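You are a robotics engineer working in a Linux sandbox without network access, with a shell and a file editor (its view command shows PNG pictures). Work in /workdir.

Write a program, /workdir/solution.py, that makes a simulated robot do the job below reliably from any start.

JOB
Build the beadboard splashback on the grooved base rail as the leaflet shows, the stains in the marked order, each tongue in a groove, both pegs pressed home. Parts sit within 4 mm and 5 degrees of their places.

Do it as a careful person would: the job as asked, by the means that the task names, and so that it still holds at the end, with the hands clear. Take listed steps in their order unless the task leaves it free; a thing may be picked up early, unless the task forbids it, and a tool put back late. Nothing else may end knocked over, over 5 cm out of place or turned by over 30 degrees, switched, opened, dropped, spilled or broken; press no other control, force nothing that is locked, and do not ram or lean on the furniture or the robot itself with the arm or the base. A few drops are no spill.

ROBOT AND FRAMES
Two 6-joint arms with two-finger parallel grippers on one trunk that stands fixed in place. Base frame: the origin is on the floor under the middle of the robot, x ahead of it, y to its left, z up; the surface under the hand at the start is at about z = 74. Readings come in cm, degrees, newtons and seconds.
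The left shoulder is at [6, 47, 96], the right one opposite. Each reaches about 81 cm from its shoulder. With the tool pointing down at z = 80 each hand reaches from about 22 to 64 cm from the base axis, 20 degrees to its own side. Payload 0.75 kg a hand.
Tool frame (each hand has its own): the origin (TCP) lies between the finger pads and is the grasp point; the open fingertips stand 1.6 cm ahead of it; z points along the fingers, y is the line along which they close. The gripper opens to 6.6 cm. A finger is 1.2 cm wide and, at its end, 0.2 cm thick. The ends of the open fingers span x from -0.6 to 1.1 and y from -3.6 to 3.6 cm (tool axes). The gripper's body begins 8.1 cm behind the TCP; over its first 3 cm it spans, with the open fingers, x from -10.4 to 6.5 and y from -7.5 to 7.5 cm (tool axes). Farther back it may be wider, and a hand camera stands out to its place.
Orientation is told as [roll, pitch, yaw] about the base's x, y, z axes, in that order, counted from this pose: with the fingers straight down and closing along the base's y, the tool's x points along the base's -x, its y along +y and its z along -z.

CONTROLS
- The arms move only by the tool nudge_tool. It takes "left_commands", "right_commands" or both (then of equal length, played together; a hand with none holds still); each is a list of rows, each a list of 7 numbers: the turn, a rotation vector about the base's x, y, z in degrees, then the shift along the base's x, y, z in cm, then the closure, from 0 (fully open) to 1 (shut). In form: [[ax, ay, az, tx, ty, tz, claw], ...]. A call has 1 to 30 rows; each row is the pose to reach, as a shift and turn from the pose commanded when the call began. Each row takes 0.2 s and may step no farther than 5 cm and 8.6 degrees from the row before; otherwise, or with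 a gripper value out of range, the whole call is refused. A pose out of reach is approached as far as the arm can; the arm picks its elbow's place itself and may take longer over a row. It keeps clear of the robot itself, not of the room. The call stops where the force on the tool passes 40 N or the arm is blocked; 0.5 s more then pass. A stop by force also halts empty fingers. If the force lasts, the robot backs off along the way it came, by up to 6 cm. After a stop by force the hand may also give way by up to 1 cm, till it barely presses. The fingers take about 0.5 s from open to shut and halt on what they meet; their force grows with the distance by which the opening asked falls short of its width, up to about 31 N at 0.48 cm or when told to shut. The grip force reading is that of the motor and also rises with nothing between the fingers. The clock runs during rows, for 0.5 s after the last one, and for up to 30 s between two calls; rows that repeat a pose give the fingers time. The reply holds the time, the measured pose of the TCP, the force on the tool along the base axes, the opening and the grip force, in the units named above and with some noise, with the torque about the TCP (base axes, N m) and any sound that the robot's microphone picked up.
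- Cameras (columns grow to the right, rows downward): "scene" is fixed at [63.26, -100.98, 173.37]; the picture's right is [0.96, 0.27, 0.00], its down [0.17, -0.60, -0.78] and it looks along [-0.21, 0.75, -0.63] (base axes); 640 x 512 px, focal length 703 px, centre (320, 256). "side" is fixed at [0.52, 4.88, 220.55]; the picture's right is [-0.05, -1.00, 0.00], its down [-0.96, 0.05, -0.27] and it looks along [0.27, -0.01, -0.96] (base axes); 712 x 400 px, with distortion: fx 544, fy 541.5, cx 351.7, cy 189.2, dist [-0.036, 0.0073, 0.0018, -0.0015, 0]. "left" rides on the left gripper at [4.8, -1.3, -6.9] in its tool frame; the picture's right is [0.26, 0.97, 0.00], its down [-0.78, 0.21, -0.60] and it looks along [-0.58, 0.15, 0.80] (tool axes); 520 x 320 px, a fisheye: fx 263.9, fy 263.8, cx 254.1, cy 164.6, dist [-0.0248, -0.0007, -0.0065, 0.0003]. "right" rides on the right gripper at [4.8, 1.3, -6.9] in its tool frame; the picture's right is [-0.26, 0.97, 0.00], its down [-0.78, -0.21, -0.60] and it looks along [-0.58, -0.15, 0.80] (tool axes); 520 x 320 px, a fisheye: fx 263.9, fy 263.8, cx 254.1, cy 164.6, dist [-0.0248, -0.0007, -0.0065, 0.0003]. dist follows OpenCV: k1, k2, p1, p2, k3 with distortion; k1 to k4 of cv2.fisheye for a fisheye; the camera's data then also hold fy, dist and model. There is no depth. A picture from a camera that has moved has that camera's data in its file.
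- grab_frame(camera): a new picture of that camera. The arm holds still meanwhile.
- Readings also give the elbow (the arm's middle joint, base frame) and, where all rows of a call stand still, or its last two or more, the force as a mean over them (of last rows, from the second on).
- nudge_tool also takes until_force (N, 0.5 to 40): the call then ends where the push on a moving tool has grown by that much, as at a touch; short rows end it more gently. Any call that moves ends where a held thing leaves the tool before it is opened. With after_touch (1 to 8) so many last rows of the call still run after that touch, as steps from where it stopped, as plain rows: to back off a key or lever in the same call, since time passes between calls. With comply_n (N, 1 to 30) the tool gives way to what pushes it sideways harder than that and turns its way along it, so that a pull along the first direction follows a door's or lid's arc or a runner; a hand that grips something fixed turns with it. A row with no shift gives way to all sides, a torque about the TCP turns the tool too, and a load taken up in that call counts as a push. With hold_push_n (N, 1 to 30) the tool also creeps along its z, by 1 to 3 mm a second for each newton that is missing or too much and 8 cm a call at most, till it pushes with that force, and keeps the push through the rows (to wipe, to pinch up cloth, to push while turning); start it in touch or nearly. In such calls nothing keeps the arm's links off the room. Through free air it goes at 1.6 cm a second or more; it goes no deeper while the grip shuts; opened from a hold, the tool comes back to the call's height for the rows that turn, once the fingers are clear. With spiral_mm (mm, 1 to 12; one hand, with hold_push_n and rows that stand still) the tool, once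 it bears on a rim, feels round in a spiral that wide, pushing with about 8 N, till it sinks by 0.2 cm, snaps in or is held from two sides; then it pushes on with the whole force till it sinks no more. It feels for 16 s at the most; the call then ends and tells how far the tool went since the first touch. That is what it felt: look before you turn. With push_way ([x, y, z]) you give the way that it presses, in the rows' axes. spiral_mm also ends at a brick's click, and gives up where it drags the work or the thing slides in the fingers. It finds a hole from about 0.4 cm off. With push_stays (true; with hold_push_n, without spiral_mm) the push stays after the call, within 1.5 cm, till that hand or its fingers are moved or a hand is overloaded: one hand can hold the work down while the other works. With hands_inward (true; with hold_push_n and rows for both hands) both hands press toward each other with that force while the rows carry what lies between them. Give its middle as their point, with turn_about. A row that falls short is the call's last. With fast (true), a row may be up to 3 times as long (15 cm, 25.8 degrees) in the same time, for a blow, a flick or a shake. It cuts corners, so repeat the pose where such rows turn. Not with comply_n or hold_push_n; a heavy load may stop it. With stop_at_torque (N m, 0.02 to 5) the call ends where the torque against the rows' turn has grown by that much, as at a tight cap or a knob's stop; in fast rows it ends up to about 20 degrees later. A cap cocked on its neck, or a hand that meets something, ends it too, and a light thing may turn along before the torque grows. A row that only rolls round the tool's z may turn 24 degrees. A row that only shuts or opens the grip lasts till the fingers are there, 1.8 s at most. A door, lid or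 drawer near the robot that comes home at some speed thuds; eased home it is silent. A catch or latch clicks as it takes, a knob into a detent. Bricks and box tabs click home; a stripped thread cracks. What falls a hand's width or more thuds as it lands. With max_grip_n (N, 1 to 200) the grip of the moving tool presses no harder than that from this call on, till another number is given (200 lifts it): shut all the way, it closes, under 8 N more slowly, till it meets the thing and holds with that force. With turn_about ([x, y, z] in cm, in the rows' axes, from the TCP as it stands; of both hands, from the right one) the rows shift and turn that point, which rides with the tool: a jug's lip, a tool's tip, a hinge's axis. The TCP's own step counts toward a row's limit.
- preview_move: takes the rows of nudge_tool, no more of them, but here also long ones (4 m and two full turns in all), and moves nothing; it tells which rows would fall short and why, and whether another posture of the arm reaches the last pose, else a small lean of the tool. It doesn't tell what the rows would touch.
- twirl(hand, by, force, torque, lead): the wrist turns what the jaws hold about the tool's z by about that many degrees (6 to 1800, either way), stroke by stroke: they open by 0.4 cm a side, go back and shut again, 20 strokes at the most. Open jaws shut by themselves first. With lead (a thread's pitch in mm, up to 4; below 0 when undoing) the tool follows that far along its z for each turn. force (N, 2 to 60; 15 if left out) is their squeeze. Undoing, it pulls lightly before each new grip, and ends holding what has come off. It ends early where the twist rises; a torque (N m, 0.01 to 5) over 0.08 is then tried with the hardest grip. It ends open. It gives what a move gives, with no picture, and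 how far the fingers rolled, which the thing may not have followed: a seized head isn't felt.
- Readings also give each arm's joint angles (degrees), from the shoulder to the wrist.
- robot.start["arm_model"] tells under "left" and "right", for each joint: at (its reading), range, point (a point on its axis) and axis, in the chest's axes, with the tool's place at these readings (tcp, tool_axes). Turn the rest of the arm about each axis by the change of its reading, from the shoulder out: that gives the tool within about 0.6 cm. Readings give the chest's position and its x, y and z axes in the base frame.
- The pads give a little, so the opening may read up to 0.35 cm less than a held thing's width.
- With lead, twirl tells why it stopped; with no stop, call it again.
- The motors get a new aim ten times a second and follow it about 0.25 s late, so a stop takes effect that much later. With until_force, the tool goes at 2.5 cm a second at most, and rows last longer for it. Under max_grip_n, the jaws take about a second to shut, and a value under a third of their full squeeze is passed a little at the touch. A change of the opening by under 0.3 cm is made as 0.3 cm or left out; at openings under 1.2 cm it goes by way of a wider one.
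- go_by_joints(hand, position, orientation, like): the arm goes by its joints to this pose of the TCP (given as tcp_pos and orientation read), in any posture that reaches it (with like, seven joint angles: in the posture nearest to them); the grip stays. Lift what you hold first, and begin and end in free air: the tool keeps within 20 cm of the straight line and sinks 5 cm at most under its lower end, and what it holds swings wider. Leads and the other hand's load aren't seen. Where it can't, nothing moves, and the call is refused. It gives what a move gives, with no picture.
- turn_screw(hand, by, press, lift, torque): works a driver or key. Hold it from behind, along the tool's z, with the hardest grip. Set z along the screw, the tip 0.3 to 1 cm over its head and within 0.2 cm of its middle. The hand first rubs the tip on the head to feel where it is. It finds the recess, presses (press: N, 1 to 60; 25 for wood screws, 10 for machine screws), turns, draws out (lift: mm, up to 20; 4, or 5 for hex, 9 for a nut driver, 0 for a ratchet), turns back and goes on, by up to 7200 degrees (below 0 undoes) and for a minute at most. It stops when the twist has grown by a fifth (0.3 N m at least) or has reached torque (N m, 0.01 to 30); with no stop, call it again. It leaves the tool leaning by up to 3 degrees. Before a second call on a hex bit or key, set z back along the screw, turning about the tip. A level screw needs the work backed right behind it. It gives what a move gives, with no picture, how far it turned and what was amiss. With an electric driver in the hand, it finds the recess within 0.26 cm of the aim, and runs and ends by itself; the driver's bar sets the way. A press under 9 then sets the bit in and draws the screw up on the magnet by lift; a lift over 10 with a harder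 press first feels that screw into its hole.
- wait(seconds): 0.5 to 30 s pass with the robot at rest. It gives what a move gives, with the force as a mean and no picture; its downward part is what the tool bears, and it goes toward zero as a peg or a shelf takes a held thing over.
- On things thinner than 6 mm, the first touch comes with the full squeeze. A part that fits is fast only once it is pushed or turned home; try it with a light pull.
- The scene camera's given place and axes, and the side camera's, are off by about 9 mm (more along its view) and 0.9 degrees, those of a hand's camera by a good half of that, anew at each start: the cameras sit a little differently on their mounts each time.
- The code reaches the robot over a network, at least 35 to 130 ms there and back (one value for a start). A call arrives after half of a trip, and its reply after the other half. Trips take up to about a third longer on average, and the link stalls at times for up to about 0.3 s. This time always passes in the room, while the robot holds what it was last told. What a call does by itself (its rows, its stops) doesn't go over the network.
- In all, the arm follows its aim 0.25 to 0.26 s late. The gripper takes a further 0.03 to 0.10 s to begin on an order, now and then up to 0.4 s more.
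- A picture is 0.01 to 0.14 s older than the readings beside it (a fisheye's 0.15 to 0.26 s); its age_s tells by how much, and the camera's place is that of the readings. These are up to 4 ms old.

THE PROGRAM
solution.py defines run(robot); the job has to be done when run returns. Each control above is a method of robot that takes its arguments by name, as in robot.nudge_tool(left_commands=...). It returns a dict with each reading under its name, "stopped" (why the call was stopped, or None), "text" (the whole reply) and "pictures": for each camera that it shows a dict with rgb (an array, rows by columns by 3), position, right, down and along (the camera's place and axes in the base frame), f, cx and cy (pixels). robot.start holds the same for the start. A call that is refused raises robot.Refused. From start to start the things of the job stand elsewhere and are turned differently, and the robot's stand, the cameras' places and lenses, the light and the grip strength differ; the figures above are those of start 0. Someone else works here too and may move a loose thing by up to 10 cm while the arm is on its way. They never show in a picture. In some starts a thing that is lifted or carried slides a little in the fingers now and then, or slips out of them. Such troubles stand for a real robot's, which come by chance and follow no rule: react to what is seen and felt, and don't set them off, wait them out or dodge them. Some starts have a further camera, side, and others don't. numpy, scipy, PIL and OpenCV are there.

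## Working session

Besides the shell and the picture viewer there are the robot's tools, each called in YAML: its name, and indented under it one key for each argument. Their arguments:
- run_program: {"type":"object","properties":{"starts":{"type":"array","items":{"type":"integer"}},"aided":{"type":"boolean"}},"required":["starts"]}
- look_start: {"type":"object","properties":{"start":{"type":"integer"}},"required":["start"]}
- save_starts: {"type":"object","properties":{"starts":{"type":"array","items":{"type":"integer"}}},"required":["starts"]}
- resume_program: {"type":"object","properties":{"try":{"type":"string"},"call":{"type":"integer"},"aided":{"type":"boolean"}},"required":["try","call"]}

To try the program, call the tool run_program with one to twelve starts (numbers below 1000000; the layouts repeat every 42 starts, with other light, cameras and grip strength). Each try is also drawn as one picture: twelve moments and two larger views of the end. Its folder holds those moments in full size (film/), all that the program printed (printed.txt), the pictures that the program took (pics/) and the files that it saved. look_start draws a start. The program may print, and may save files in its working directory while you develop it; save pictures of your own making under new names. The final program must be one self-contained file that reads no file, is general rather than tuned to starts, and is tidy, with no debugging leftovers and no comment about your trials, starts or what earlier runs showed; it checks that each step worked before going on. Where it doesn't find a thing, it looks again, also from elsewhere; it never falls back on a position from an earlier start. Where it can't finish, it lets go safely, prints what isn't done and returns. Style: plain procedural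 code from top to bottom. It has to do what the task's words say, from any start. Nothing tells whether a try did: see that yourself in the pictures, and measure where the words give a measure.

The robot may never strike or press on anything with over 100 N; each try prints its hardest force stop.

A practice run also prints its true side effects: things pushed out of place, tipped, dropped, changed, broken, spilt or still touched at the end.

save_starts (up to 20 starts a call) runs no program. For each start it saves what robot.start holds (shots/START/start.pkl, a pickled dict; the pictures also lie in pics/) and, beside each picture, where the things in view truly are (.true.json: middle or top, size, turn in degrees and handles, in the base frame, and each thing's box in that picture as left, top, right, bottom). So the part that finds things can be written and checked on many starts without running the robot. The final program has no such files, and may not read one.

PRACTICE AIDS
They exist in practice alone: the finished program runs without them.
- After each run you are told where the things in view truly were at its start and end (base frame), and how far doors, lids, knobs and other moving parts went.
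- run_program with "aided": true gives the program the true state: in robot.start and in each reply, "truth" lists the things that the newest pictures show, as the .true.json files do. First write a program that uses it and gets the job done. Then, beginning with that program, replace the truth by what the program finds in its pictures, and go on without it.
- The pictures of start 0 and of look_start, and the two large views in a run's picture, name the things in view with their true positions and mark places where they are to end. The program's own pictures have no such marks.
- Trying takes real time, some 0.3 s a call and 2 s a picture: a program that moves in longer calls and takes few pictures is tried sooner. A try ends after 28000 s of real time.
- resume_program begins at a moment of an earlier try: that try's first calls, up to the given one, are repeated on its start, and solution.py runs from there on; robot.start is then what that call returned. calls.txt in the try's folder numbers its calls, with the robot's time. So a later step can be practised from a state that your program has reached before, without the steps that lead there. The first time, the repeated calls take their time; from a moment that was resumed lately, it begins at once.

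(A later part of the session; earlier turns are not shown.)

```bash
cd /workdir; cat src/p8*.py src/p9*.py
```

```text
# ---------------------------------------------------------------- finding things

def place_fixture(T):
    """Enters the rail and the racks, with a board in each slot of the racks, at T."""
    state.things = []
    state.fixture = add_thing("fixture", T, "fixed")
    for x, y in RACK_SLOTS:
        add_thing("board", in_panel(x, y, 8.5), "rack")


def find_fixture(shots):
    """Finds the rail and the racks in the pictures of the fixed cameras."""
    middle = shift(52, 0, TABLE) @ spin(2, -np.pi / 2)
    place_fixture(middle)
    tops = np.concatenate([grid(np.arange(a[0] + 1, b[0], 1.7), np.arange(a[1] + 0.8, b[1], 1.4), [b[2]])
                           for a, b in SHAPES["fixture"].boxes])
    around = grid(np.arange(-46, 46.1, 1.7), np.arange(-25, 9.1, 1.7), [0])
    apart = np.min([np.maximum(a - around, around - b)[:, :2].max(1) for a, b in SHAPES["fixture"].boxes], 0)
    around = around[(apart > 0.8) & (apart < 5)]
    probes = []
    for shot in shots:
        eye = shot.T[:3, 3]
        bare = around[np.isinf(first_hit(eye, apply(middle, around) - eye, state.things))]
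        probes.append((shot, cv2.GaussianBlur(shot.wood, (0, 0), 1.5), np.r_[tops, bare],
                       np.r_[np.full(len(tops), 1 / len(tops)), np.full(len(bare), -1 / len(bare))]))
    best = np.zeros(3)
    for steps in ((np.arange(-20, 21, 2), np.arange(-24, 25, 2), np.arange(-15, 16, 5)),
                  (np.arange(-2, 2.1, 0.5), np.arange(-2, 2.1, 0.5), np.arange(-4, 4.1, 1))):
        guesses = best + grid(*steps)
        poses = middle @ spin(2, guesses[:, 2] * DEG)
        poses[:, :2, 3] += guesses[:, :2]
        scores = np.concatenate([sum(sample(wood, pixels(shot, apply(part, points))) @ signs
                                     for shot, wood, points, signs in probes)
                                 for part in np.array_split(poses, 16)])
        best = guesses[scores.argmax()]
    place_fixture(poses[scores.argmax()])
    fit = fit_outline(shots[:1], state.fixture, state.fixture, spread_of(middle, (0.7, 0.7, 0.001), (0.001, 0.001, 1.5)))
    place_fixture(state.fixture.T)
    return scores.max() / len(shots), fit.share


CELL = 0.2
MAP_X, MAP_Y = np.arange(-54, 54, CELL), np.arange(-28, 42, CELL)
POST_PRINT = [(-1.9, 1.9, -7.85, 5.35), (-1.2, 1.2, -8.85, 8.85)]
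FOOTPRINTS = {"leaflet": [(-21, 21, 0, 12)], "cap": [(-26.5, 26.5, -1.8, 1.8)], "tongued post": POST_PRINT,
              "grooved post": POST_PRINT, "board": [(-2.3, 2.3, -8, 8)],
              "peg": [(-0.8, 0.8, -1.9, -0.7), (-0.35, 0.35, -0.7, 1.8)]}
LYING = spin(0, np.pi / 2)
ON_FACE = [shift(z=1.3) @ LYING @ spin(2, a) for a in (0, np.pi)]
ON_EDGE = [shift(z=1.8) @ LYING @ spin(2, a) for a in (np.pi / 2, -np.pi / 2)]
RESTING = {"leaflet": [spin(0, -30 * DEG)], "cap": [shift(z=1.1)], "peg": [shift(z=0.8) @ LYING],
           "grooved post": [ON_FACE[0], ON_EDGE[0]], "tongued post": [T @ shift(-0.1) for T in ON_FACE] + ON_EDGE[:1],
           "board": [shift(z=-0.7) @ T for T in ON_FACE]}


def table_map(shots):
    """The table from above, just over its top: 1 where all pictures show some unknown thing, 0 where it is bare."""
    points = apply(state.fixture.T, grid(MAP_X, MAP_Y, [0.85]))
    filled, views = np.ones(len(points), np.float32), np.zeros(len(points))
    for shot in shots:
        uv = pixels(shot, points)
        seen = sample(shot.usable * ~cover(shot, obstacles(), 0.15), uv) > 0
        seen &= (points - shot.T[:3, 3]) @ shot.T[:3, 2] > 1
        filled[seen] = np.minimum(filled, sample(shot.solid, uv))[seen]
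        views += seen
    return np.minimum(filled, 0.3 + 0.35 * views).astype(np.float32).reshape(len(MAP_X), len(MAP_Y))


def likely_places(filled, kind, count):
    """The places and turns (with scores) at which the kind's footprint matches the map best."""
    prints = np.array(FOOTPRINTS[kind], float)
    half = int(np.hypot(abs(prints[:, :2]).max(), abs(prints[:, 2:]).max()) / CELL) + 7
    cells = grid(*2 * [np.arange(-half, half + 1) * CELL], [0])
    best, turns = np.full(filled.shape, -1.0), np.zeros(filled.shape)
    for turn in {"leaflet": np.arange(-45, 46, 3), "cap": np.arange(-90, 90, 2)}.get(kind, np.arange(0, 360, 5)) * DEG:
        x, y, _ = apply(spin(2, -turn), cells).T
        apart = np.min([np.maximum.reduce([x0 - x, x - x1, y0 - y, y - y1]) for x0, x1, y0, y1 in prints], 0)
        inside, ring = apart < -0.05, (apart > 0.15) & (apart < 0.9) & ((y < 8) | (kind != "leaflet"))
        kernel = (inside / inside.sum() - ring / ring.sum()).reshape(2 * half + 1, -1).astype(np.float32)
        scores = cv2.filter2D(filled, -1, kernel, borderType=cv2.BORDER_CONSTANT)
        turns[scores > best], best = turn, np.maximum(best, scores)
    places = []
    for _ in range(count):
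        i, j = np.unravel_index(best.argmax(), best.shape)
        places.append((in_panel(MAP_X[i], MAP_Y[j]) @ spin(2, turns[i, j]), best[i, j]))
        best[max(0, i - 12):i + 13, max(0, j - 12):j + 13] = -1
    return [(T, score) for T, score in places if score > 0.35]


def nearest_shots(shots, thing, count=6):
    """The closest pictures that show most of the thing."""
    points = apply(thing.T, thing.shape.skin)
    return sorted(shots, key=lambda s: norm(s.T[:3, 3] - thing.T[:3, 3]) / (in_view(s, points).mean() ** 2 + 0.01))[:count]


def find_on_table(shots, thing):
    """Looks in the pictures for a lost thing that lies on the table; tells whether it was found."""
    found = []
    for place, score in likely_places(table_map(shots), thing.kind, 3):
        for resting in RESTING[thing.kind]:
            thing.T = place @ resting
            doubt = spread_of(place, (0.25, 0.25, 0.03), (0.2, 0.2, 4 if thing.kind == "peg" else 1.2))
            fit = fit_outline(nearest_shots(shots, thing), thing, thing, doubt)
            found.append((fit.share + 0.3 * score, fit.share, thing.T))
    _, share, T = max(found, key=lambda entry: entry[0], default=(0, 0, thing.T))
    if share > 0.45:
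        thing.T, thing.where = T, "table"
    return share > 0.45


def colours_at(shots, points, normal, subject):
    """The colours, relative to the table's, of those points on a face that the pictures show."""
    colours = [np.zeros((0, 3))]
    for shot in shots:
        eye = shot.T[:3, 3]
        seen = in_view(shot, points) & (unit(eye - points) @ normal > 0.25)
        seen &= first_hit(eye, points - eye, obstacles(subject)) > 0.995
        colours.append(sample(shot.rgb, pixels(shot, points))[seen] / shot.level)
    return np.concatenate(colours)


STAINS = {"bare": (0.35, 0.10, 0.27), "honey": (0.05, 0.42, 0.80), "walnut": (-0.6, 0.33, 0.25)}


def stain_of(colours):
    """The stain that these colours are most like, by brightness and by red to green and green to blue."""
    if len(colours) < 12:
        return None
    red, green, blue = np.log(np.median(colours, 0) + 0.02)
    return min(STAINS, key=lambda name: norm(np.subtract(STAINS[name], (green, red - green, green - blue)) * [0.4, 1.5, 1]))


def read_marks(shots):
    """The stains of the marks on the rail's front, from left to right."""
    patch = grid(np.linspace(-0.8, 0.8, 5), [-2.25], np.linspace(1.8, 2.6, 3))
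    return [stain_of(colours_at(shots, apply(in_panel(board_x(index) - 0.2), patch), -state.fixture.T[:3, 1], None))
            for index in range(BOARD_COUNT)]


def read_board(shots, board):
    faces = [colours_at(shots, apply(board.T, grid(np.linspace(-1.5, 1, 3), [0.6 * side], np.linspace(0, 7, 5))),
                        side * board.T[:3, 1], board) for side in (-1, 1)]
    return stain_of(np.concatenate(faces))


def groove_shade(shot, thing, side):
    """How much darker the middle of one narrow side (side is -1 or 1 along the thing's x) is than its lips."""
    edge, lip = -side * thing.shape.boxes[0, 0, 0], 0.7 * thing.shape.boxes[0, 1, 1]
    lines = np.array([apply(thing.T, grid([edge], [y], np.arange(-5, 7, 0.5))) for y in (-lip, lip, -0.1, 0, 0.1)])
    eye = shot.T[:3, 3]
    seen = in_view(shot, lines).all(0) & (first_hit(eye, lines[3] - eye, obstacles(thing)) > 1)
    light = np.log(sample(shot.features[..., 0], pixels(shot, lines)) + 10)
    return np.median((light[:2].min(0) - light[2:].min(0))[seen]) if seen.sum() > 5 else None


def find_hole(shots, near):
    """The frame near, moved to the middle of the dark hole in the cap's top; None if the pictures show none."""
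    steps = np.arange(-1.5, 1.51, 0.05)
    points = apply(near, grid(steps, steps, [0]))
    light = np.zeros(len(points))
    for shot in shots:
        grey, seen = sample(shot.features[..., 0], pixels(shot, points)), in_view(shot, points)
        if seen.mean() > 0.5:
            light = np.maximum(light, seen * np.minimum(grey / np.percentile(grey[seen], 70), 1))
    dark = cv2.GaussianBlur(np.where(light > 0, 1 - light, 0).reshape(len(steps), -1), (0, 0), 4)[12:-12, 12:-12]
    i, j = np.unravel_index(dark.argmax(), dark.shape)
    return near @ shift(steps[12 + i], steps[12 + j]) if dark.max() > 0.25 else None


# ---------------------------------------------------------------- choosing grasps

def grasps_at(centre, closing, thickness, tilts, bite, cost=0.0, turn=np.eye(4), spare=2.2):
    """Grasps that close along the x (0) or y (1) of the thing, turned by turn; at tilt 0 the fingers point down that z.

    The fingertips go bite cm past centre, and open by spare cm more than the thickness.
    """
    square = shift(*centre) @ turn @ spin(2, (1 - closing) * np.pi / 2) @ spin(1, np.pi)
    return [Record(G=square @ spin(1, tilt * DEG) @ spin(2, flip) @ shift(-0.2, 0, bite - 1.6), thickness=thickness,
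                   opening=min(thickness + spare, OPENING), cost=cost + 0.1 * abs(np.sin(tilt * DEG)))
            for tilt in tilts for flip in (0, np.pi)]


ROLLS = spin(2, np.arange(24) * 15 * DEG)
HEAD_GRASPS = [grasp for roll in ROLLS for tilt in (25, 38, 50, 62, 75, 90)
               for grasp in grasps_at((0, 0, 1.3), 0, 1.6, [tilt], 0.5 - 0.5 * np.cos(tilt * DEG), 0, roll, 1.0)]
CAP_END_GRASPS = [grasp for x in (9, 13, 17, 21, 24.5)
                  for grasp in grasps_at((x, 0, 0), 1, 3.6, np.arange(-40, 41, 10), 0.5, 0.03 * abs(x - 18), spare=1.8)]


def down_to_table(grasp, up, depth):
    """The grasp, moved along its fingers till the lower fingertip is just over a table that lies depth under the thing."""
    tips = apply(grasp.G, grid([-0.6, 0.9], np.array([-1, 1]) * (grasp.opening / 2 + 0.25), [1.6]))
    grasp.G = grasp.G @ shift(z=((tips @ up).min() + depth - 0.03) / -(grasp.G[:3, 2] @ up))
    return grasp


def make_grasps():
    fan, sides = np.arange(-90, 91, 15), np.r_[-135:-44:15, 45:136:15]
    grasps = {"board": grasps_at((-0.2, 0, 6.6), 1, 1.2, fan, 1.4) + grasps_at((-0.2, 0, -6.6), 1, 1.2, fan + 180, 1.4, 0.3)
              + grasps_at((0, 0, 6.9), 0, 4.8, np.arange(-60, 61, 15), 1.1, 1.0, spare=1.2), "cap": [], "peg": []}
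    for z in (-3, 1.5):
        grasps["board"] += grasps_at((-0.2, 0, z), 1, 1.2, sides, 1.2, 0.3) + grasps_at((0, 0, z), 0, 4.8, sides, 0.1, 1.0, spare=1.2)
    for kind, tongue in (("tongued post", 0.4), ("grooved post", 0.0)):
        grasps[kind] = grasps_at((0, 0, 6.6), 1, 2.6, fan, 1.2) + grasps_at((tongue / 2, 0, 6.6), 0, 3.6 + tongue, fan, 1.0, 0.4)
        for z in (-3.5, 0, 3):
            grasps[kind] += (grasps_at((0, 0, z), 1, 2.6, sides, 1.1, 0.1)
                             + grasps_at((tongue / 2, 0, z), 0, 3.6 + tongue, sides, 0.8, 0.3, spare=1.8))
    for x, roll in grid((-4, -2, 0, 2, 4), (-16, -8, 0, 8, 16)):
        grasps["cap"] += [down_to_table(grasp, UP, 0.9) for grasp in grasps_at(
            (x, 0, 0), 1, 3.6, np.arange(-40, 41, 10), 0.5, 0.08 * x * x + 0.07 * abs(roll), spin(0, roll * DEG), 1.6)]
    for askew, roll in grid((-30, -15, 0, 15, 30), (-20, -10, 0, 10, 20)):
        turn, cost = inv(LYING) @ spin(2, askew * DEG), 0.04 * abs(askew) + 0.04 * abs(roll)
        found = grasps_at((0, 0, 1.3), 0, 1.7, np.arange(-40, 41, 10), 0.5, cost, turn @ spin(1, roll * DEG), 1.0 + abs(askew) / 50)
        if askew == 0 and abs(roll) < 15:
            found += grasps_at((0, 0, 0), 1, 3.8, np.arange(-40, 41, 10), 0.5, cost + 0.8, turn @ spin(0, roll * DEG), 1.0)
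        grasps["peg"] += [down_to_table(grasp, (0, 1, 0), 0.8) for grasp in found]
    return grasps


GRASPS = make_grasps()
BACK_OFF = np.array([shift(z=-d) for d in (0, 1, 2.5, 4, 6)])
MEETINGS = np.array([pose(turn, at) for turn in Rotation.random(400, random_state=0).as_matrix()
                     for at in ((40, -7, 110), (40, 7, 110), (46, 0, 110))])


def stroke_costs(arm, tools, openings, things):
    """For rows of tool poses (ways by poses): how strained and cramped each way is; infinite if it cannot be gone."""
    u = solve(arm, tools)
    costs = np.where((abs(np.diff(u, axis=1)) < 50 * DEG).all((1, 2)), strain(u).max(1), np.inf)
    costs[tools[:, 0, 2, 3] - 9 * tools[:, 0, 2, 2] < TABLE + 2] = np.inf
    for opening in np.unique(openings):
        good = np.nonzero(np.isfinite(costs) & (np.array(openings) == opening))[0]
        if len(good):
            least = clearance(arm, u[good].reshape(-1, 6), opening, things).reshape(len(good), -1).min(1)
            costs[good] += np.where(least > 0.15, 2 * np.maximum(0, 1 - least) ** 2, np.inf)
    return costs


def handling_costs(arm, thing, grasps, way, things=None):
    """What it takes, with each grasp, to close on or let go of the thing at way[0] and to move it along the way."""
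    things = obstacles(thing) if things is None else things
    G = np.array([g.G for g in grasps])
    stand_in = Record(T=way[0], shape=thing.shape)
    costs = stroke_costs(arm, (way[0] @ G)[:, None] @ BACK_OFF, [g.opening for g in grasps], things + [stand_in])
    good = np.nonzero(np.isfinite(costs))[0]
    if len(good):
        costs[good] = np.maximum(costs[good], stroke_costs(arm, way[None] @ G[good, None],
                                                           [grasps[k].thickness for k in good], things))
    return costs + [g.cost for g in grasps]


def reach_costs(arm, grasps, poses):
    """How well the arm reaches each grasp (rows) with the thing at each of the poses (columns)."""
    tools = poses[None] @ np.array([g.G for g in grasps])[:, None]
    return strain(joints_for(arm, tools)) + 0.4 * (1 + tools[..., 2, 2]) ** 2


def sharing_costs(giver, grasp, taker, grasps):
    """How close the giver's hand, holding with grasp, comes to the taker's with each of its grasps."""
    balls = hand_balls(taker, 5.5)
    hands = np.array([g.G for g in grasps])[:, None] @ BACK_OFF[::4]
    givers = [Record(T=grasp.G @ back, shape=hand_shape(giver, grasp.opening)) for back in BACK_OFF[::4]]
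    least = room(apply(hands, balls[:, :3]).reshape(len(grasps), -1, 3), np.tile(balls[:, 3], 2), givers)
    return np.where(least > 1.0, 2 + 0.5 * (AMPLE - least), np.inf) + [g.cost for g in grasps]


def handover_costs(giver, grasp, reach, plan, level):
    """Costs (the taker's grasps by meeting places) of going on after a handover from this grasp."""
    taker = other(giver)
    onward = plan.onward[level][taker.name]
    good = np.nonzero(np.isfinite(onward))[0]
    costs = np.full((len(onward), len(MEETINGS)), np.inf)
    if len(good) and np.isfinite(reach).any():
        sharing = sharing_costs(giver, grasp, taker, [plan.grasps[k] for k in good])
        costs[good] = (onward[good] + sharing)[:, None] + plan.reach[taker.name][good] + reach
    return costs


def way_costs(arm, thing, grasps, plan):
    return np.array([handling_costs(arm, thing, grasps, way) + extra for way, extra in zip(plan.ways, plan.extras)])


def make_plan(thing, ways, extras, grasps=None):
    """What it takes, for each arm and grasp, to bring the thing in by the best of several ways.

    A way is a row of the thing's poses from its end back; extras are the ways' own costs. Entry n of onward
    holds the costs with up to n handovers; with a list of grasps given, there are none.
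    """
    plan = Record(grasps=grasps or GRASPS[thing.kind], ways=ways, extras=extras, reach={}, levels=1 if grasps else 3)
    plan.onward = [{arm.name: way_costs(arm, thing, plan.grasps, plan).min(0) for arm in state.arms}]
    return plan


def allow_handovers(plan, count):
    """Extends the plan to so many handovers."""
    while len(plan.onward) <= count:
        plan.reach = plan.reach or {arm.name: reach_costs(arm, plan.grasps, MEETINGS) for arm in state.arms}
        level = len(plan.onward) - 1
        plan.onward.append({arm.name: np.minimum(plan.onward[level][arm.name], [
            handover_costs(arm, g, reach, plan, level).min() for g, reach in zip(plan.grasps, plan.reach[arm.name])])
            for arm in state.arms})


def raised(T, heights=(0, 2, 4.5)):
    return np.array([shift(z=height) @ T for height in heights])


def choose_pick(thing, plan):
    """The arm and the grasp with which to pick the thing up, and how many handovers then follow."""
    picks = {arm.name: handling_costs(arm, thing, plan.grasps, raised(thing.T)) for arm in state.arms}
    for level in range(plan.levels):
        allow_handovers(plan, level)
        totals = np.array([picks[arm.name] + plan.onward[level][arm.name] for arm in state.arms])
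        if totals.min() < (np.inf if level == plan.levels - 1 else 4.5 + 4 * level):
            k, g = np.unravel_index(totals.argmin(), totals.shape)
            return state.arms[k], plan.grasps[g], level
    raise Setback(f"no grasp brings the {thing.kind} to its place")


def choose_poke(face, half, past, leans, stroke, things):
    """An arm, a pose in which its shut fingertips touch a face that is to be pushed along its z, and the cost.

    The face has the half sizes half; the tips reach past cm beyond its middle and start stroke cm before it.
    """
    tips = np.concatenate([grid(np.linspace(low, high, 4), np.linspace(-thick, thick, 5), [z]) for z in np.arange(-1.5, 1.7, 0.1)
                           for low, high, thick in [(0.36 * z - 0.68, 1.05 - 0.25 * z, 0.93 - 0.43 * z)]])
    angles = grid(np.arange(0, 360, 15), leans, np.arange(0, 360, 30)) * DEG
    tools = spin(2, angles[:, 0]) @ spin(1, angles[:, 1]) @ spin(2, angles[:, 2]) @ shift(-0.25, 0, past - 1.6)
    points = apply(tools, tips)
    tools[:, 2, 3] -= np.where((abs(points[..., :2]) < half).all(2), points[..., 2], -9).max(1)
    strokes = np.stack([face @ shift(z=-back) @ tools for back in (stroke, stroke / 2, 0, -0.5)], 1)
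    costs = np.array([stroke_costs(arm, strokes, np.zeros(len(tools)), things) + 0.6 * angles[:, 1] ** 2 for arm in state.arms])
    k, best = np.unravel_index(costs.argmin(), costs.shape)
    return state.arms[k], strokes[best, 2], costs.min()
```

```bash
cd /workdir; cat src/pa*.py src/pc*.py
```

```text
# ---------------------------------------------------------------- picking up and handing over

def refit(shots, thing, doubts, enough=0.6):
    """Fits the thing to the pictures, with ever wider doubts about its pose, and tells how well the best one fits."""
    before, best = thing.T, (0.3, thing.T)
    for doubt in doubts:
        thing.T = before
        share = fit_outline(shots, thing, thing, doubt).share
        if share > best[0] + 0.05:
            best = (share, thing.T)
        if share > enough:
            break
    thing.T = best[1]
    return best[0] if best[1] is not before else 0.0


def seat_in_fingers(arm, thing, grasp):
    """Notes that the arm holds the thing, squared up and centred by the pads."""
    now = inv(tool_pose(arm)) @ thing.T
    now = twist(np.r_[0, 0, 0, np.cross(now[:3, :3] @ grasp.G[:3, 1], [0, 1, 0])]) @ now
    now[1, 3] = inv(grasp.G)[1, 3]
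    arm.held, arm.grip, arm.grasp, thing.where = thing, now, grasp, "hand"
    thing.T = tool_pose(arm) @ arm.grip


def holding(arm):
    """The grasp with which the arm truly holds its thing."""
    return Record(**{**vars(arm.grasp), "G": inv(arm.grip)})


def close_on(arms, thing, grasps, doubts):
    """Comes up to the thing, looks at it once more, and grips it."""
    for arm, grasp in zip(arms, grasps):
        arm.opening = grasp.opening
        travel(arm, solve(arm, thing.T @ grasp.G @ BACK_OFF[-1]))
    if not refit([take_shot(arm) for arm in arms], thing, doubts) and thing.where == "table":
        raise Setback(f"the {thing.kind} is no longer where it was")
    straight(arms, [thing.T @ grasp.G @ BACK_OFF[-2] for grasp in grasps], 1.5)
    straight(arms, [thing.T @ grasp.G for grasp in grasps], 1.0)
    set_fingers(arms, 0)
    if any(not -0.5 < arm.width - grasp.thickness < 0.3 for arm, grasp in zip(arms, grasps)):
        back_off(arms, grasps[0].opening)
        raise Setback(f"the fingers missed the {thing.kind}")
    seen = thing.T
    for arm, grasp in zip(arms, grasps):
        thing.T = seen
        seat_in_fingers(arm, thing, grasp)


def back_off(arms, opening):
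    """Opens the fingers and draws them back."""
    for arm in arms:
        arm.held = None
    set_fingers(arms, opening)
    straight(arms, [aimed_pose(arm) @ BACK_OFF[-1] for arm in arms], 1.5)


def let_go(arms, where):
    arms[0].held.where = where
    back_off(arms, arms[0].grasp.opening)


def lying_doubts(thing):
    """How a thing may lie on the table otherwise than thought: a little, or having been shifted."""
    turns = (3, 3, 10) if thing.kind == "peg" else (0.1, 0.1, 3)
    return [spread_of(np.eye(4), (size, size, 0.02), np.multiply(turns, (1, 1, size + 0.3))) for size in (0.3, 1.0)]


def pick_up(arms, thing, grasps):
    standing = [spread_of(np.eye(4), (0.2, 0.2, 0.02), (0.7, 0.7, 1))]
    close_on(arms, thing, grasps, lying_doubts(thing) if thing.where == "table" else standing)
    straight(arms, [shift(z=4.5) @ aimed_pose(arm) for arm in arms], 1.2)


def grip_doubts(arm):
    """How the thing may sit otherwise than thought: a little, or having slid."""
    return [spread_about(tool_pose(arm), (slide, 0.05, slide), (0.5, turn, 1), arm.held)
            for slide, turn in ((0.25, 2), (0.6, 6), (1.2, 14))]


def measure_grip(arms, shots):
    """Finds from pictures how the thing sits in the fingers, and tells whether they showed it."""
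    thing = arms[0].held
    share = refit(shots, thing, grip_doubts(arms[0]))
    for arm in arms:
        arm.grip = inv(tool_pose(arm)) @ thing.T
    return share > 0


def hand_over(giver, plan, level):
    """Passes the thing to the other hand, with a grasp that needs at most level further handovers."""
    thing, taker, held = giver.held, other(giver), holding(giver)
    costs = handover_costs(giver, held, reach_costs(giver, [held], MEETINGS)[0], plan, level)
    for best in np.argsort(costs, axis=None)[:min(200, np.isfinite(costs).sum())]:
        g, m = np.unravel_index(best, costs.shape)
        grasp, meeting = plan.grasps[g], MEETINGS[m]
        giving, taking = solve(giver, meeting @ held.G @ BACK_OFF), solve(taker, meeting @ grasp.G @ BACK_OFF)
        if not np.isfinite(strain(np.r_[giving, taking])).all():
            continue
        posed = Record(**{**vars(giver), "joints": giving[0]})
        if (free_way(giver, giving[:1]).min() > 2 and clearance(giver, giving, OPENING, obstacles(thing)).min() > 2
                and clearance(taker, taking, grasp.opening, obstacles(thing) + body_of(posed)).min() > 0.8):
            break
    else:
        raise Setback(f"the hands find no way to pass the {thing.kind}")
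    travel(giver, giving[0])
    measure_grip([giver], [take_shot(giver)])
    close_on([taker], thing, [grasp], grip_doubts(giver))
    back_off([giver], giver.grasp.opening)
    rest(giver)
    return taker


def fetch(thing, plan):
    """Gets the thing into a hand that can bring it in; returns that arm and the best way in for it."""
    arm, handovers = next((arm for arm in state.arms if arm.held is thing), None), 0
    if arm is None:
        arm, grasp, handovers = choose_pick(thing, plan)
        rest(other(arm))
        pick_up([arm], thing, [grasp])
    for level in range(handovers)[::-1]:
        arm = hand_over(arm, plan, level)
    for level in range(plan.levels - 1)[::-1]:
        if np.isinf(way_costs(arm, thing, [holding(arm)], plan).min()):
            allow_handovers(plan, level + 1)
            arm = hand_over(arm, plan, level)
    costs = way_costs(arm, thing, [holding(arm)], plan)
    if np.isinf(costs.min()):
        raise Setback(f"the {thing.kind} cannot be brought in as it is held")
    return arm, plan.ways[costs.argmin()]


def carry_to(arm, T):
    travel(arm, solve(arm, T @ inv(arm.grip)))


def move_thing(arms, T, pace=1.0, touching=False):
    return straight(arms, [T @ inv(arm.grip) for arm in arms], pace, touching)


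# ---------------------------------------------------------------- the job

def settle_groove(thing):
    """Looks at a narrow side of a lying post or board, and turns its pose over if the groove is not where it has it."""
    side = -np.sign(thing.T[:3, 0] @ (1, 0, -2))
    toward = state.fixture.T[:3, :3].T @ (side * thing.T[:3, 0] + UP)
    for arm in sorted(state.arms, key=lambda arm: -arm.side * thing.T[1, 3]):
        shade = groove_shade(look_at(arm, thing.T[:3, 3], toward, 17, thing), thing, side)
        if shade is not None:
            if (shade > 0.2) != (side < 0):
                thing.T = thing.T @ spin(2, np.pi)
            return


def search(thing, shots=()):
    """Finds a lost thing: in the pictures given, else around where it was last seen, else all over the table."""
    last = thing.T[:3, 3] * (1, 1, 0) + TABLE * UP
    found = bool(shots) and find_on_table(shots, thing)
    if not found and not shots:
        arm = state.arms[int(last[1] < 0)]
        rest(other(arm))
        found = find_on_table([look_at(arm, last, toward, 30) for toward in ((-0.6, -0.3, 1), (0.6, -0.3, 1), (0, 0.3, 1))], thing)
    if not found and not find_on_table(look_over_table(), thing):
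        raise GiveUp(f"the {thing.kind} is nowhere to be seen")
    if thing.kind in ("grooved post", "board"):
        settle_groove(thing)


def recover(thing):
    """After a setback: frees the hands of what they do not hold firmly, and has the thing looked for if need be."""
    holders = [arm for arm in state.arms if arm.held]
    if any(abs(arm.width - arm.grasp.thickness + 0.1) > 0.5 for arm in holders):
        holders[0].held.where = "lost"
        for arm in holders:
            arm.held = None
    for arm in state.arms:
        if not arm.held:
            set_fingers([arm], max(arm.opening, 3))
            rest(arm)
    if thing.where == "table":
        thing.where = "lost"


def attempt(action, thing, *details):
    """Does one step of the job with a thing, beginning it anew after a setback."""
    for tried in range(6):
        try:
            if tried:
                recover(thing)
            for lost in [each for each in state.things if each.where == "lost"]:
                search(lost)
            return action(thing, *details)
        except (Setback, state.robot.Refused) as setback:
            reason = str(setback)
    raise GiveUp(reason)


def take_stock():
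    """Finds everything on the table, and returns the stains that the rail's marks ask for."""
    pictures = state.robot.start["pictures"]
    find_fixture([make_shot(pictures[name], grey_gains(pictures[name]["rgb"])) for name in ("scene", "side") if name in pictures])
    shots = survey()
    for kind in ("leaflet", "cap", "tongued post", "grooved post", "peg", "peg"):
        find_on_table(shots, add_thing(kind, in_panel(0, -12), "lost"))
    for board in things_of("board"):
        board.stain = read_board(shots, board)
    marks = read_marks(shots)
    for thing in state.things:
        if thing.where == "lost":
            search(thing, shots)
    settle_groove(things_of("grooved post")[0])
    return marks


def next_board(stain, index):
    """The board of this stain that is handiest for this place: from the rack on its side, from the front."""
    boards = [board for board in things_of("board") if board.where == "rack" and board.stain == stain]
    if not boards:
        raise GiveUp(f"there is no {stain} board left")
    return min(boards, key=lambda board: abs(board.T[1, 3] - in_panel(board_x(index))[1, 3]) + board.T[0, 3])


def ready_cap(cap):
    if cap_grasps(cap, cap_way(cap.T), once_built(cap))[1] > 8:
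        park_cap(cap)


def ready_peg(peg):
    """Brings the peg to the front of the rail, if the standing panel would keep the hands from it."""
    if pick_costs(peg, once_built(peg)).min() < 1.5 and (inv(state.fixture.T) @ peg.T)[1, 3] < 0:
        return
    if pick_costs(peg, obstacles(peg)).min() >= 4:
        board = min((each for each in things_of("board") if each.where == "rack"),
                    key=lambda each: abs(each.T[1, 3] - 3 * peg.T[1, 3]) + 2 * each.T[0, 3])
        slot = board.T
        attempt(sweep_peg, board, peg)
        if board.where != "rack":
            attempt(rack_again, board, slot)
    park_peg(peg)


def build(open_steps):
    """Builds the splashback in the leaflet's order, striking each step off the list once it is checked."""
    marks = take_stock()
    cap = things_of("cap")[0]
    state.things.sort(key=lambda thing: -thing.T[1, 3])
    attempt(ready_cap, cap)
    for peg in things_of("peg"):
        attempt(ready_peg, peg)
    attempt(stand_post, things_of("tongued post")[0], -1)
    open_steps.pop(0)
    for index, stain in enumerate(marks):
        attempt(set_board, next_board(stain, index), index)
        open_steps.pop(0)
    attempt(stand_post, things_of("grooved post")[0], 1)
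    open_steps.pop(0)
    attempt(put_cap, cap)
    open_steps.pop(0)
    for peg in things_of("peg"):
        attempt(set_peg, peg)
        open_steps.pop(0)


def run(robot):
    state.robot = robot
    state.arms = [make_arm(robot.start, name) for name in ("left", "right")]
    for arm in state.arms:
        begin_calibration(arm, robot.start["pictures"][arm.name])
    open_steps = ["left post", *(f"board {n + 1}" for n in range(BOARD_COUNT)), "right post", "cap", "left peg", "right peg"]
    try:
        build(open_steps)
        print("The splashback is built.")
    except (GiveUp, Setback, robot.Refused) as reason:
        print(f"Not done: {', '.join(open_steps)} ({reason}).")
    for arm in state.arms:
        rest(arm)
```

```bash
cd /workdir; cat src/pb*.py
```

```text
# ---------------------------------------------------------------- putting parts in

def off_place(T, goal):
    """How far T is from goal: sideways, in height, and in degrees."""
    v = gap(T, goal)
    return norm(v[:2]), v[2], norm(v[3:]) / DEG


def watch(arm, target, distance=24.0):
    """A picture by the other hand's camera of what this arm works on."""
    return look_at(other(arm), target, (0.5 * arm.side, -0.9, 0.4), distance, arm.held)


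def follow(arms, way):
    """Takes the held thing along a way in, and tells whether nothing blocked it."""
    for T in way[-2::-1]:
        reply = move_thing(arms, T, 0.45, touching=True)
        if reply["stopped"] or max(gap(tool_pose(arm) @ arm.grip, T)[2] for arm in arms) > 0.6:
            return False
    return True


def hold_over(arm, way):
    """Takes the held thing to the start of its way in, once both cameras have shown how it sits in the fingers."""
    carry_to(arm, way[-1])
    own = take_shot(arm)
    if not measure_grip([arm], [own, watch(arm, arm.held.T[:3, 3] - 3 * UP)]):
        raise Setback(f"the cameras do not show the {arm.held.kind} in the hand")
    move_thing([arm], way[-1])


def lower_in(arm, way):
    """Brings the held thing in along the way, under the other hand's camera, and lets go of it once it stands."""
    thing = arm.held
    for aside in (0, 0, 0.12, -0.12):
        hold_over(arm, way)
        aimed = shift(*aside * state.fixture.T[:3, 1]) @ way
        went = follow([arm], aimed)
        measure_grip([arm], [take_shot(other(arm))])
        sideways, height, turn = off_place(thing.T, way[0])
        if went and height < 0.7 and sideways < 1.2 and turn < 8:
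            let_go([arm], "panel")
            return
        straight([arm], [shift(z=way[-1, 2, 3] - thing.T[2, 3]) @ aimed_pose(arm)], 0.7)
    raise Setback(f"the {thing.kind} does not go in")


def inspect(thing, goal, shots):
    """Finds in the pictures how a part stands that should be at goal, and tells how far it is from there."""
    foot = goal @ shift(z=thing.shape.boxes[:, 0, 2].min())
    doubts = [spread_about(foot, (size, 0.05, 0.5 * size), (3 * size, 4 * size, size), thing) for size in (0.25, 0.8)]
    if not refit(shots, thing, doubts):
        thing.where = "lost"
        raise Setback(f"the {thing.kind} is not to be seen in its place")
    return off_place(thing.T, goal)


def poke(arm, T, way, run_up, press):
    """Comes up to the pose T along way with shut fingers, presses on by press cm, and draws back."""
    set_fingers([arm], 0)
    travel(arm, solve(arm, shift(*-run_up * way) @ T))
    straight([arm], [shift(*-0.8 * way) @ T], 0.7, touching=True)
    straight([arm], [shift(*press * way) @ T], 0.3, touching=True)
    straight([arm], [shift(*-2.5 * way) @ T])


def press_down(thing, point, press):
    """Presses on a level face of the thing with a fingertip; returns the arm that did."""
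    arm, T, cost = choose_poke(shift(*point) @ spin(0, np.pi), (0.6, 0.6), 0, (0, 15, 30, 45), 3, obstacles(thing))
    if np.isinf(cost):
        raise Setback(f"no fingertip reaches the {thing.kind}")
    poke(arm, T, -UP, 3, press)
    return arm


def stand_post(post, side):
    """Stands a post in its mortise; the second one leans out as it goes in, to take the last tongue from below."""
    goal = in_panel(side * POST_X, 0, RAIL_TOP + 5.45)
    stations = ((0, -0.2, 0), (0, 2.4, 0), (0, 3.9, 0), (0, 6.5, 0)) if side < 0 else (
        (0, -0.2, 0), (0, 1, 0), (-0.1, 2.1, 0), (0, 2.2, 6), (0, 3.9, 6), (1.0, 6.5, 6))
    way = np.array([goal @ shift(x, 0, height - 8.85) @ spin(1, lean * DEG) @ shift(z=8.85) for x, height, lean in stations])
    arm, way = fetch(post, make_plan(post, [way], [0]))
    lower_in(arm, way)
    post.T = goal
    sideways, height, turn = inspect(post, goal, [take_shot(other(arm))])
    if sideways > 0.4 or height > 0.3 or turn > 3:
        raise Setback(f"the {post.kind} does not stand upright in its mortise")
    post.T = goal


def stands_in_slot(board):
    T = inv(state.fixture.T) @ board.T
    return board.where == "panel" and abs(T[1, 3]) < 0.7 and T[2, 3] < SLOT_FLOOR + 8.9 and T[2, 2] > 0.98


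def push_board(board, goal, press):
    """Pushes a board along the slot, low on its tongue, to goal or as near as one arm reaches; returns that arm."""
    along = goal[:3, 0]
    space = max(gap(board.T, goal)[:3] @ along, 0)
    for short in np.arange(0, max(space - 1, 0.1), 2):
        end, run_up = goal @ shift(short), space - short + 1.7
        face = end @ shift(2.4, 0, RAIL_TOP - SLOT_FLOOR - 6.3) @ spin(1, -np.pi / 2)
        pushed = Record(T=end @ shift(-1.0), shape=board.shape)
        arm, T, cost = choose_poke(face, (1.2, 0.25), 0.7, (0, 20, 35, 50, 65, 80, 95), run_up, obstacles(board) + [pushed])
        if np.isfinite(cost):
            poke(arm, T, -along, run_up, 0 if short else press)
            board.T = end
            return arm
    raise Setback("no fingertip reaches the board")


def set_board(board, index):
    """Stands the board in the rail's slot, clear of the last one, and pushes it onto that one's tongue."""
    goal = in_panel(board_x(index), 0, SLOT_FLOOR + 8)
    if not stands_in_slot(board):
        gaps = [1.4] + [space for space in (3, 6, 10, 15) if board_x(index) + space < 21.5]
        ways = [np.array([goal @ shift(space + x, 0, height) for x, height in ((0, -0.1), (0, 0.9), (0, 2.3), (1, 5))])
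                for space in gaps]
        lower_in(*fetch(board, make_plan(board, ways, 0.15 * np.array(gaps))))
    for press in (0.5, 0.7, 0.9, 1.1):
        arm = push_board(board, goal, press)
        arm.opening = OPENING
        sideways, height, turn = inspect(board, goal, [look_at(arm, board.T[:3, 3], (0.1, -1, 0.45), 22, board)])
        if sideways < 0.25 and height < 0.3 and turn < 2:
            board.T = goal
            return
    raise Setback("a board does not go onto the tongue")


def cap_grasps(cap, way, things):
    """A grasp near its own end of the cap for each arm, for taking it along the way, and their cost."""
    grasps, total = [], 0
    for arm in state.arms:
        end = spin(2, np.pi * (arm.side * way[0, 1, 0] < 0))
        choice = [Record(**{**vars(g), "G": end @ g.G}) for g in CAP_END_GRASPS]
        costs = handling_costs(arm, cap, choice, way, things) + handling_costs(arm, cap, choice, way[:-3:-1], things)
        grasps.append(choice[costs.argmin()])
        total += costs.min()
    return grasps, total


def cap_way(T):
    """The cap's poses from T, straight up and over the panel, down to its place."""
    goal = in_panel(0, 0, CAP_TOP - 1.1)
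    goal = goal @ spin(2, np.pi * (T[:3, 0] @ goal[:3, 0] < 0))
    over = shift(z=3.5) @ goal
    up = shift(z=over[2, 3] - T[2, 3]) @ T
    return np.r_[between(T, up, 6), between(up, over, 6), [goal]]


def put_cap(cap):
    """Lifts the cap with both hands and lowers its groove over the posts and the boards."""
    arms = state.arms
    if np.isinf(cap_grasps(cap, cap_way(cap.T), obstacles(cap))[1]):
        park_cap(cap)
    grasps, _ = cap_grasps(cap, cap_way(cap.T), obstacles(cap))
    for arm in arms:
        rest(arm)
    pick_up(arms, cap, grasps)
    over, goal = cap_way(cap.T)[-2:]
    move_thing(arms, shift(z=over[2, 3] - cap.T[2, 3]) @ cap.T, 2)
    for aside in (0, 0.15, -0.15, 0.3, -0.3):
        move_thing(arms, over, 1.5)
        refit([take_shot(arm) for arm in arms], cap, [spread_of(cap.T, (size, 0.15, size), (1, 2 * size, 0.3)) for size in (0.3, 0.8)])
        for arm in arms:
            arm.grip = inv(tool_pose(arm)) @ cap.T
        if follow(arms, shift(*aside * goal[:3, 1]) @ raised(goal, (-0.3, 0.3, 1.5, 3.5))):
            break
    move_thing(arms, goal, 0.4, touching=True)
    let_go(arms, "panel")
    cap.T = goal
    for _ in range(3):
        inspect(cap, goal, [look_at(arm, in_panel(-20 * arm.side, 0, CAP_TOP)[:3, 3], (-0.3 * arm.side, -1, 0.4), 20, cap)
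                            for arm in arms])
        ends = apply(cap.T, [(-20, 0, 1.1), (20, 0, 1.1)])
        if ends[:, 2].max() < TABLE + CAP_TOP + 0.25 and off_place(cap.T, goal)[0] < 0.35:
            return
        press_down(cap, ends[ends[:, 2].argmax()], 1.5)
    raise Setback("the cap does not sit down on the posts")


def arm_for(peg):
    return state.arms[things_of("peg")[1] is peg]


def hole_of(arm):
    return in_panel(-arm.side * POST_X, 0, CAP_TOP)


def peg_costs(arm, peg, T, things):
    """For each grasp of the head: what it takes the arm to pick the peg up at T and to bring it into its own hole."""
    inserting = handling_costs(arm, peg, HEAD_GRASPS, raised(hole_of(arm), (0.2, 3.4)), things)
    return handling_costs(arm, peg, HEAD_GRASPS, raised(T), things) + np.tile(inserting.reshape(len(ROLLS), -1).min(0), len(ROLLS))


def start_peg(peg, arm):
    """Picks the peg up by its head and sets it into the arm's own hole."""
    if arm.held is not peg:
        if peg_costs(arm, peg, peg.T, obstacles(peg)).min() > 4:
            park_peg(peg)
        costs = peg_costs(arm, peg, peg.T, obstacles(peg))
        if np.isinf(costs.min()):
            raise Setback("no grasp brings the peg to its hole")
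        rest(other(arm))
        pick_up([arm], peg, [HEAD_GRASPS[costs.argmin()]])
    hole = hole_of(arm)
    ways = [raised(hole @ roll, (0.2, 3.4)) for roll in ROLLS]
    way = ways[np.argmin([handling_costs(arm, peg, [holding(arm)], way)[0] for way in ways])]
    carry_to(arm, way[-1])
    shots = [take_shot(arm), look_at(other(arm), hole[:3, 3] + UP, (arm.side, -0.5, 0.6), 16, peg)]
    measure_grip([arm], shots)
    seen = find_hole(shots, hole)
    goal = pose(way[0, :3, :3], (hole if seen is None else seen)[:3, 3] - 0.7 * UP)
    move_thing([arm], shift(z=3) @ goal, 0.4)
    if not follow([arm], raised(goal, (0.9, 1.7, 3))):
        send([arm], [np.repeat(arm.aim[None], 3, 0)], hold_push_n=8, spiral_mm=4, push_way=[0, 0, -1])
    measure_grip([arm], [take_shot(arm), take_shot(other(arm))])
    sideways, height, turn = off_place(peg.T, goal)
    if sideways > 0.5 or height > 1.7 or turn > 12:
        straight([arm], [shift(z=4) @ aimed_pose(arm)], 0.7)
        raise Setback("the peg misses its hole")
    let_go([arm], "panel")
    peg.T = shift(z=max(height, 0)) @ goal


def set_peg(peg):
    """Sets the peg into its hole and presses it home."""
    arm = arm_for(peg)
    if peg.where != "panel":
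        start_peg(peg, arm)
    home = shift(z=TABLE + CAP_TOP - 0.7 - peg.T[2, 3]) @ peg.T
    for press in (1.2, 1.6, 2.0):
        press_down(peg, apply(home, [0, 0, 1.9]), press)
        peg.T = home
        _, height, _ = inspect(peg, home, [look_at(arm, home[:3, 3] + UP, (0, -1, 0.2), 13, peg)])
        if height < 0.15:
            return
    raise Setback("a peg does not go home")


# ---------------------------------------------------------------- laying things ready

def once_built(thing):
    """What will be in the way of handling the thing when the panel stands."""
    return [t for t in obstacles(thing) if t.kind in ("fixture", "leaflet", "peg") and t.where != "panel"] + [
        Record(T=in_panel(0, 0, -2.3 * (thing.kind == "cap")), shape=SHAPES["panel"], kind="panel", where="panel")]


def moved_to(thing, places):
    """The poses of a lying thing when it is moved to these places (x, y, degrees turned)."""
    poses = spin(2, places[:, 2] * DEG) @ pose(thing.T[:3, :3])
    poses[:, :3, 3] = apply(state.fixture.T, np.c_[places[:, :2], np.full(len(places), thing.T[2, 3] - TABLE)])
    return poses


def room_for(thing, poses, things):
    points = apply(poses, thing.shape.skin)
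    return room(points, np.zeros(points.shape[1]), things)


def pick_costs(thing, things):
    return np.array([handling_costs(arm, thing, GRASPS[thing.kind], raised(thing.T), things) for arm in state.arms])


def lay_down(thing, spots, costs):
    """Moves a thing that lies on the table to the best of these spots."""
    picks = pick_costs(thing, obstacles(thing))
    chosen = np.unique([k for row in picks for k in np.argsort(row)[:30] if np.isfinite(row[k])])
    if not len(chosen) or not len(spots):
        raise Setback(f"the {thing.kind} cannot be laid ready")
    grasps = [GRASPS[thing.kind][k] for k in chosen]
    moves = [row[chosen, None] + reach_costs(arm, grasps, spots) for arm, row in zip(state.arms, picks)]
    best = np.argsort(costs + np.min(moves, (0, 1)))[:25]
    arm, way = fetch(thing, make_plan(thing, [raised(shift(z=0.1) @ T) for T in spots[best]], costs[best], grasps))
    carry_to(arm, way[-1])
    move_thing([arm], way[0], 0.7, touching=True)
    let_go([arm], "table")
    thing.T = shift(z=-0.1) @ way[0]
    if refit([take_shot(arm)], thing, lying_doubts(thing)) < 0.5:
        raise Setback(f"the {thing.kind} is not where it was laid")


def park_post(post, kept_free):
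    """Lays a post near the table's front, clear of what is to be kept free."""
    askew = np.arctan(post.T[0, 2] / post.T[1, 2]) / DEG
    spots = moved_to(post, grid(np.arange(-21, 22, 2), np.arange(-24, -17, 1.5), askew + np.array([-8, 0, 8])))
    spots = spots[(room_for(post, spots, obstacles(post)) > 1) & (room_for(post, spots, kept_free) > 2.8)]
    lay_down(post, spots, 0.1 * norm(spots[:, :3, 3] - post.T[:3, 3], axis=1))


def park_peg(peg, kept_free=()):
    """Lays the peg in front of the rail, if it can where the arm on its hole's side will take it."""
    spots = moved_to(peg, grid(np.arange(-26, 27, 2), np.arange(-24, -7, 1.25), np.arange(0, 360, 30)))
    least = room_for(peg, spots, obstacles(peg) + list(kept_free))
    spots, least = spots[least > 1.3], least[least > 1.3]
    upright = [g for g in HEAD_GRASPS if g.G[1, 2] < -0.7 and abs(g.G[1, 1]) < 0.1 and g.G[2, 2] < -0.4]
    near_panel = np.maximum(0, 12 + apply(inv(state.fixture.T), spots[:, :3, 3])[:, 1])
    lay_down(peg, spots, np.minimum(reach_costs(arm_for(peg), upright, spots).min(0), 4) + 0.4 * near_panel + AMPLE - least)


def park_cap(cap):
    """Lays the cap in front of the rail, where both hands can take it beside the standing panel; clears that place first."""
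    askew = gap(cap_way(cap.T)[-1], cap.T)[5] / DEG
    spots = moved_to(cap, grid((-2, 0, 2), np.arange(-15, -10, 1.0), askew + np.array([-3, 0, 3])))
    loose = [thing for thing in obstacles(cap) if thing.where == "table" and thing.kind != "leaflet"]
    in_the_way = np.array([room_for(cap, spots, [thing]) < (1.3 if thing.kind == "peg" else 2.4)
                           for thing in loose]).reshape(-1, len(spots))
    later = [thing for thing in once_built(cap) if thing.where != "table" or thing.kind == "leaflet"]
    costs = np.array([min(cap_grasps(cap, cap_way(T), later)[1], 20) for T in spots]) + 2 * in_the_way.sum(0)
    best = costs.argmin()
    kept_free = [Record(T=spots[best], shape=cap.shape)]
    for thing in [thing for thing, blocks in zip(loose, in_the_way[:, best]) if blocks]:
        attempt(park_peg if thing.kind == "peg" else park_post, thing, kept_free)
    free = room_for(cap, spots, obstacles(cap)) > 0.7
    lay_down(cap, spots[free], costs[free])


def sweeps_for(peg):
    """Ways of an upright board that shift the peg toward where a hand can take it, and how poor each outcome is.

    Close by the rail the board's tongue ploughs the peg away from it; elsewhere the board's face pushes it.
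    """
    x, y, _ = apply(inv(state.fixture.T), apply(peg.T, [0, 0, 0.5]))
    strokes = []
    if abs(y) < 5.4 and abs(x) < 26:
        for way, slant in grid((-1, 1), (35, 45)):
            blade = spin(2, np.arctan2(-np.sign(y) * np.sin(slant * DEG), way * np.cos(slant * DEG))) @ shift(-2.4)
            ends = [shift(x + way * along, 2.55 * np.sign(y)) @ blade for along in (-3.3, 7.5)]
            strokes.append((*ends, (x + 3 * way, 7 * np.sign(y)), -3))
    for heading, length, aside, flip in grid(np.arange(0, 360, 20) * DEG, (4, 8), (-1, 0, 1), (-0.5, 0.5)):
        frame = shift(x, y) @ spin(2, heading)
        ends = [frame @ shift(along, aside) @ spin(2, flip * np.pi) for along in (-3.8, length - 1.6)]
        strokes.append((*ends, apply(frame, [length, 0, 0])[:2], 0.5 * abs(aside)))
    ways, costs = [], []
    for start, end, (x, y), cost in strokes:
        start, end = (in_panel(0, 0, 8.35) @ T for T in (start, end))
        way = np.array([shift(z=5.5) @ end, end, start, shift(z=5.5) @ start])
        swept = apply(between(start, end, 2), SHAPES["board"].skin)
        if room(swept, np.zeros(swept.shape[1]), [t for t in obstacles(peg) if t.where != "hand"]).min() > 0.1:
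            spot = in_panel(x, y, 0.8)[:3, 3]
            far = min(norm((spot - arm.shoulder)[:2]) for arm in state.arms)
            free = 3 + room(spot[None, None], np.array([3.0]), [t for t in obstacles(peg) if t.where != "hand"])[0]
            ways.append(way)
            costs.append(cost + 0.6 * max(far - 60, 0) + 1.2 * max(5.5 - free, 0) + 3 * max(-22 - y, 0))
    best = np.argsort(costs)[:16]
    return [ways[k] for k in best], np.array(costs)[best] - min(costs)


def sweep_peg(board, peg):
    """Sweeps a peg that no hand can take with a board's lower end, stroke by stroke, till one can."""
    for _ in range(7):
        if pick_costs(peg, [t for t in obstacles(peg) if t.where != "hand"]).min() < 4:
            return
        arm, way = fetch(board, make_plan(board, *sweeps_for(peg)))
        hold_over(arm, way)
        for T in way[-2::-1]:
            move_thing([arm], T, 0.5, touching=True)
        peg.T, peg.where = way[1], "lost"
        search(peg)
    raise GiveUp("a peg lies where no hand can take it")


def rack_again(board, slot):
    lower_in(*fetch(board, make_plan(board, [raised(slot, (0, 1.7, 3.1, 5))], [0])))
    board.T, board.where = slot, "rack"
```

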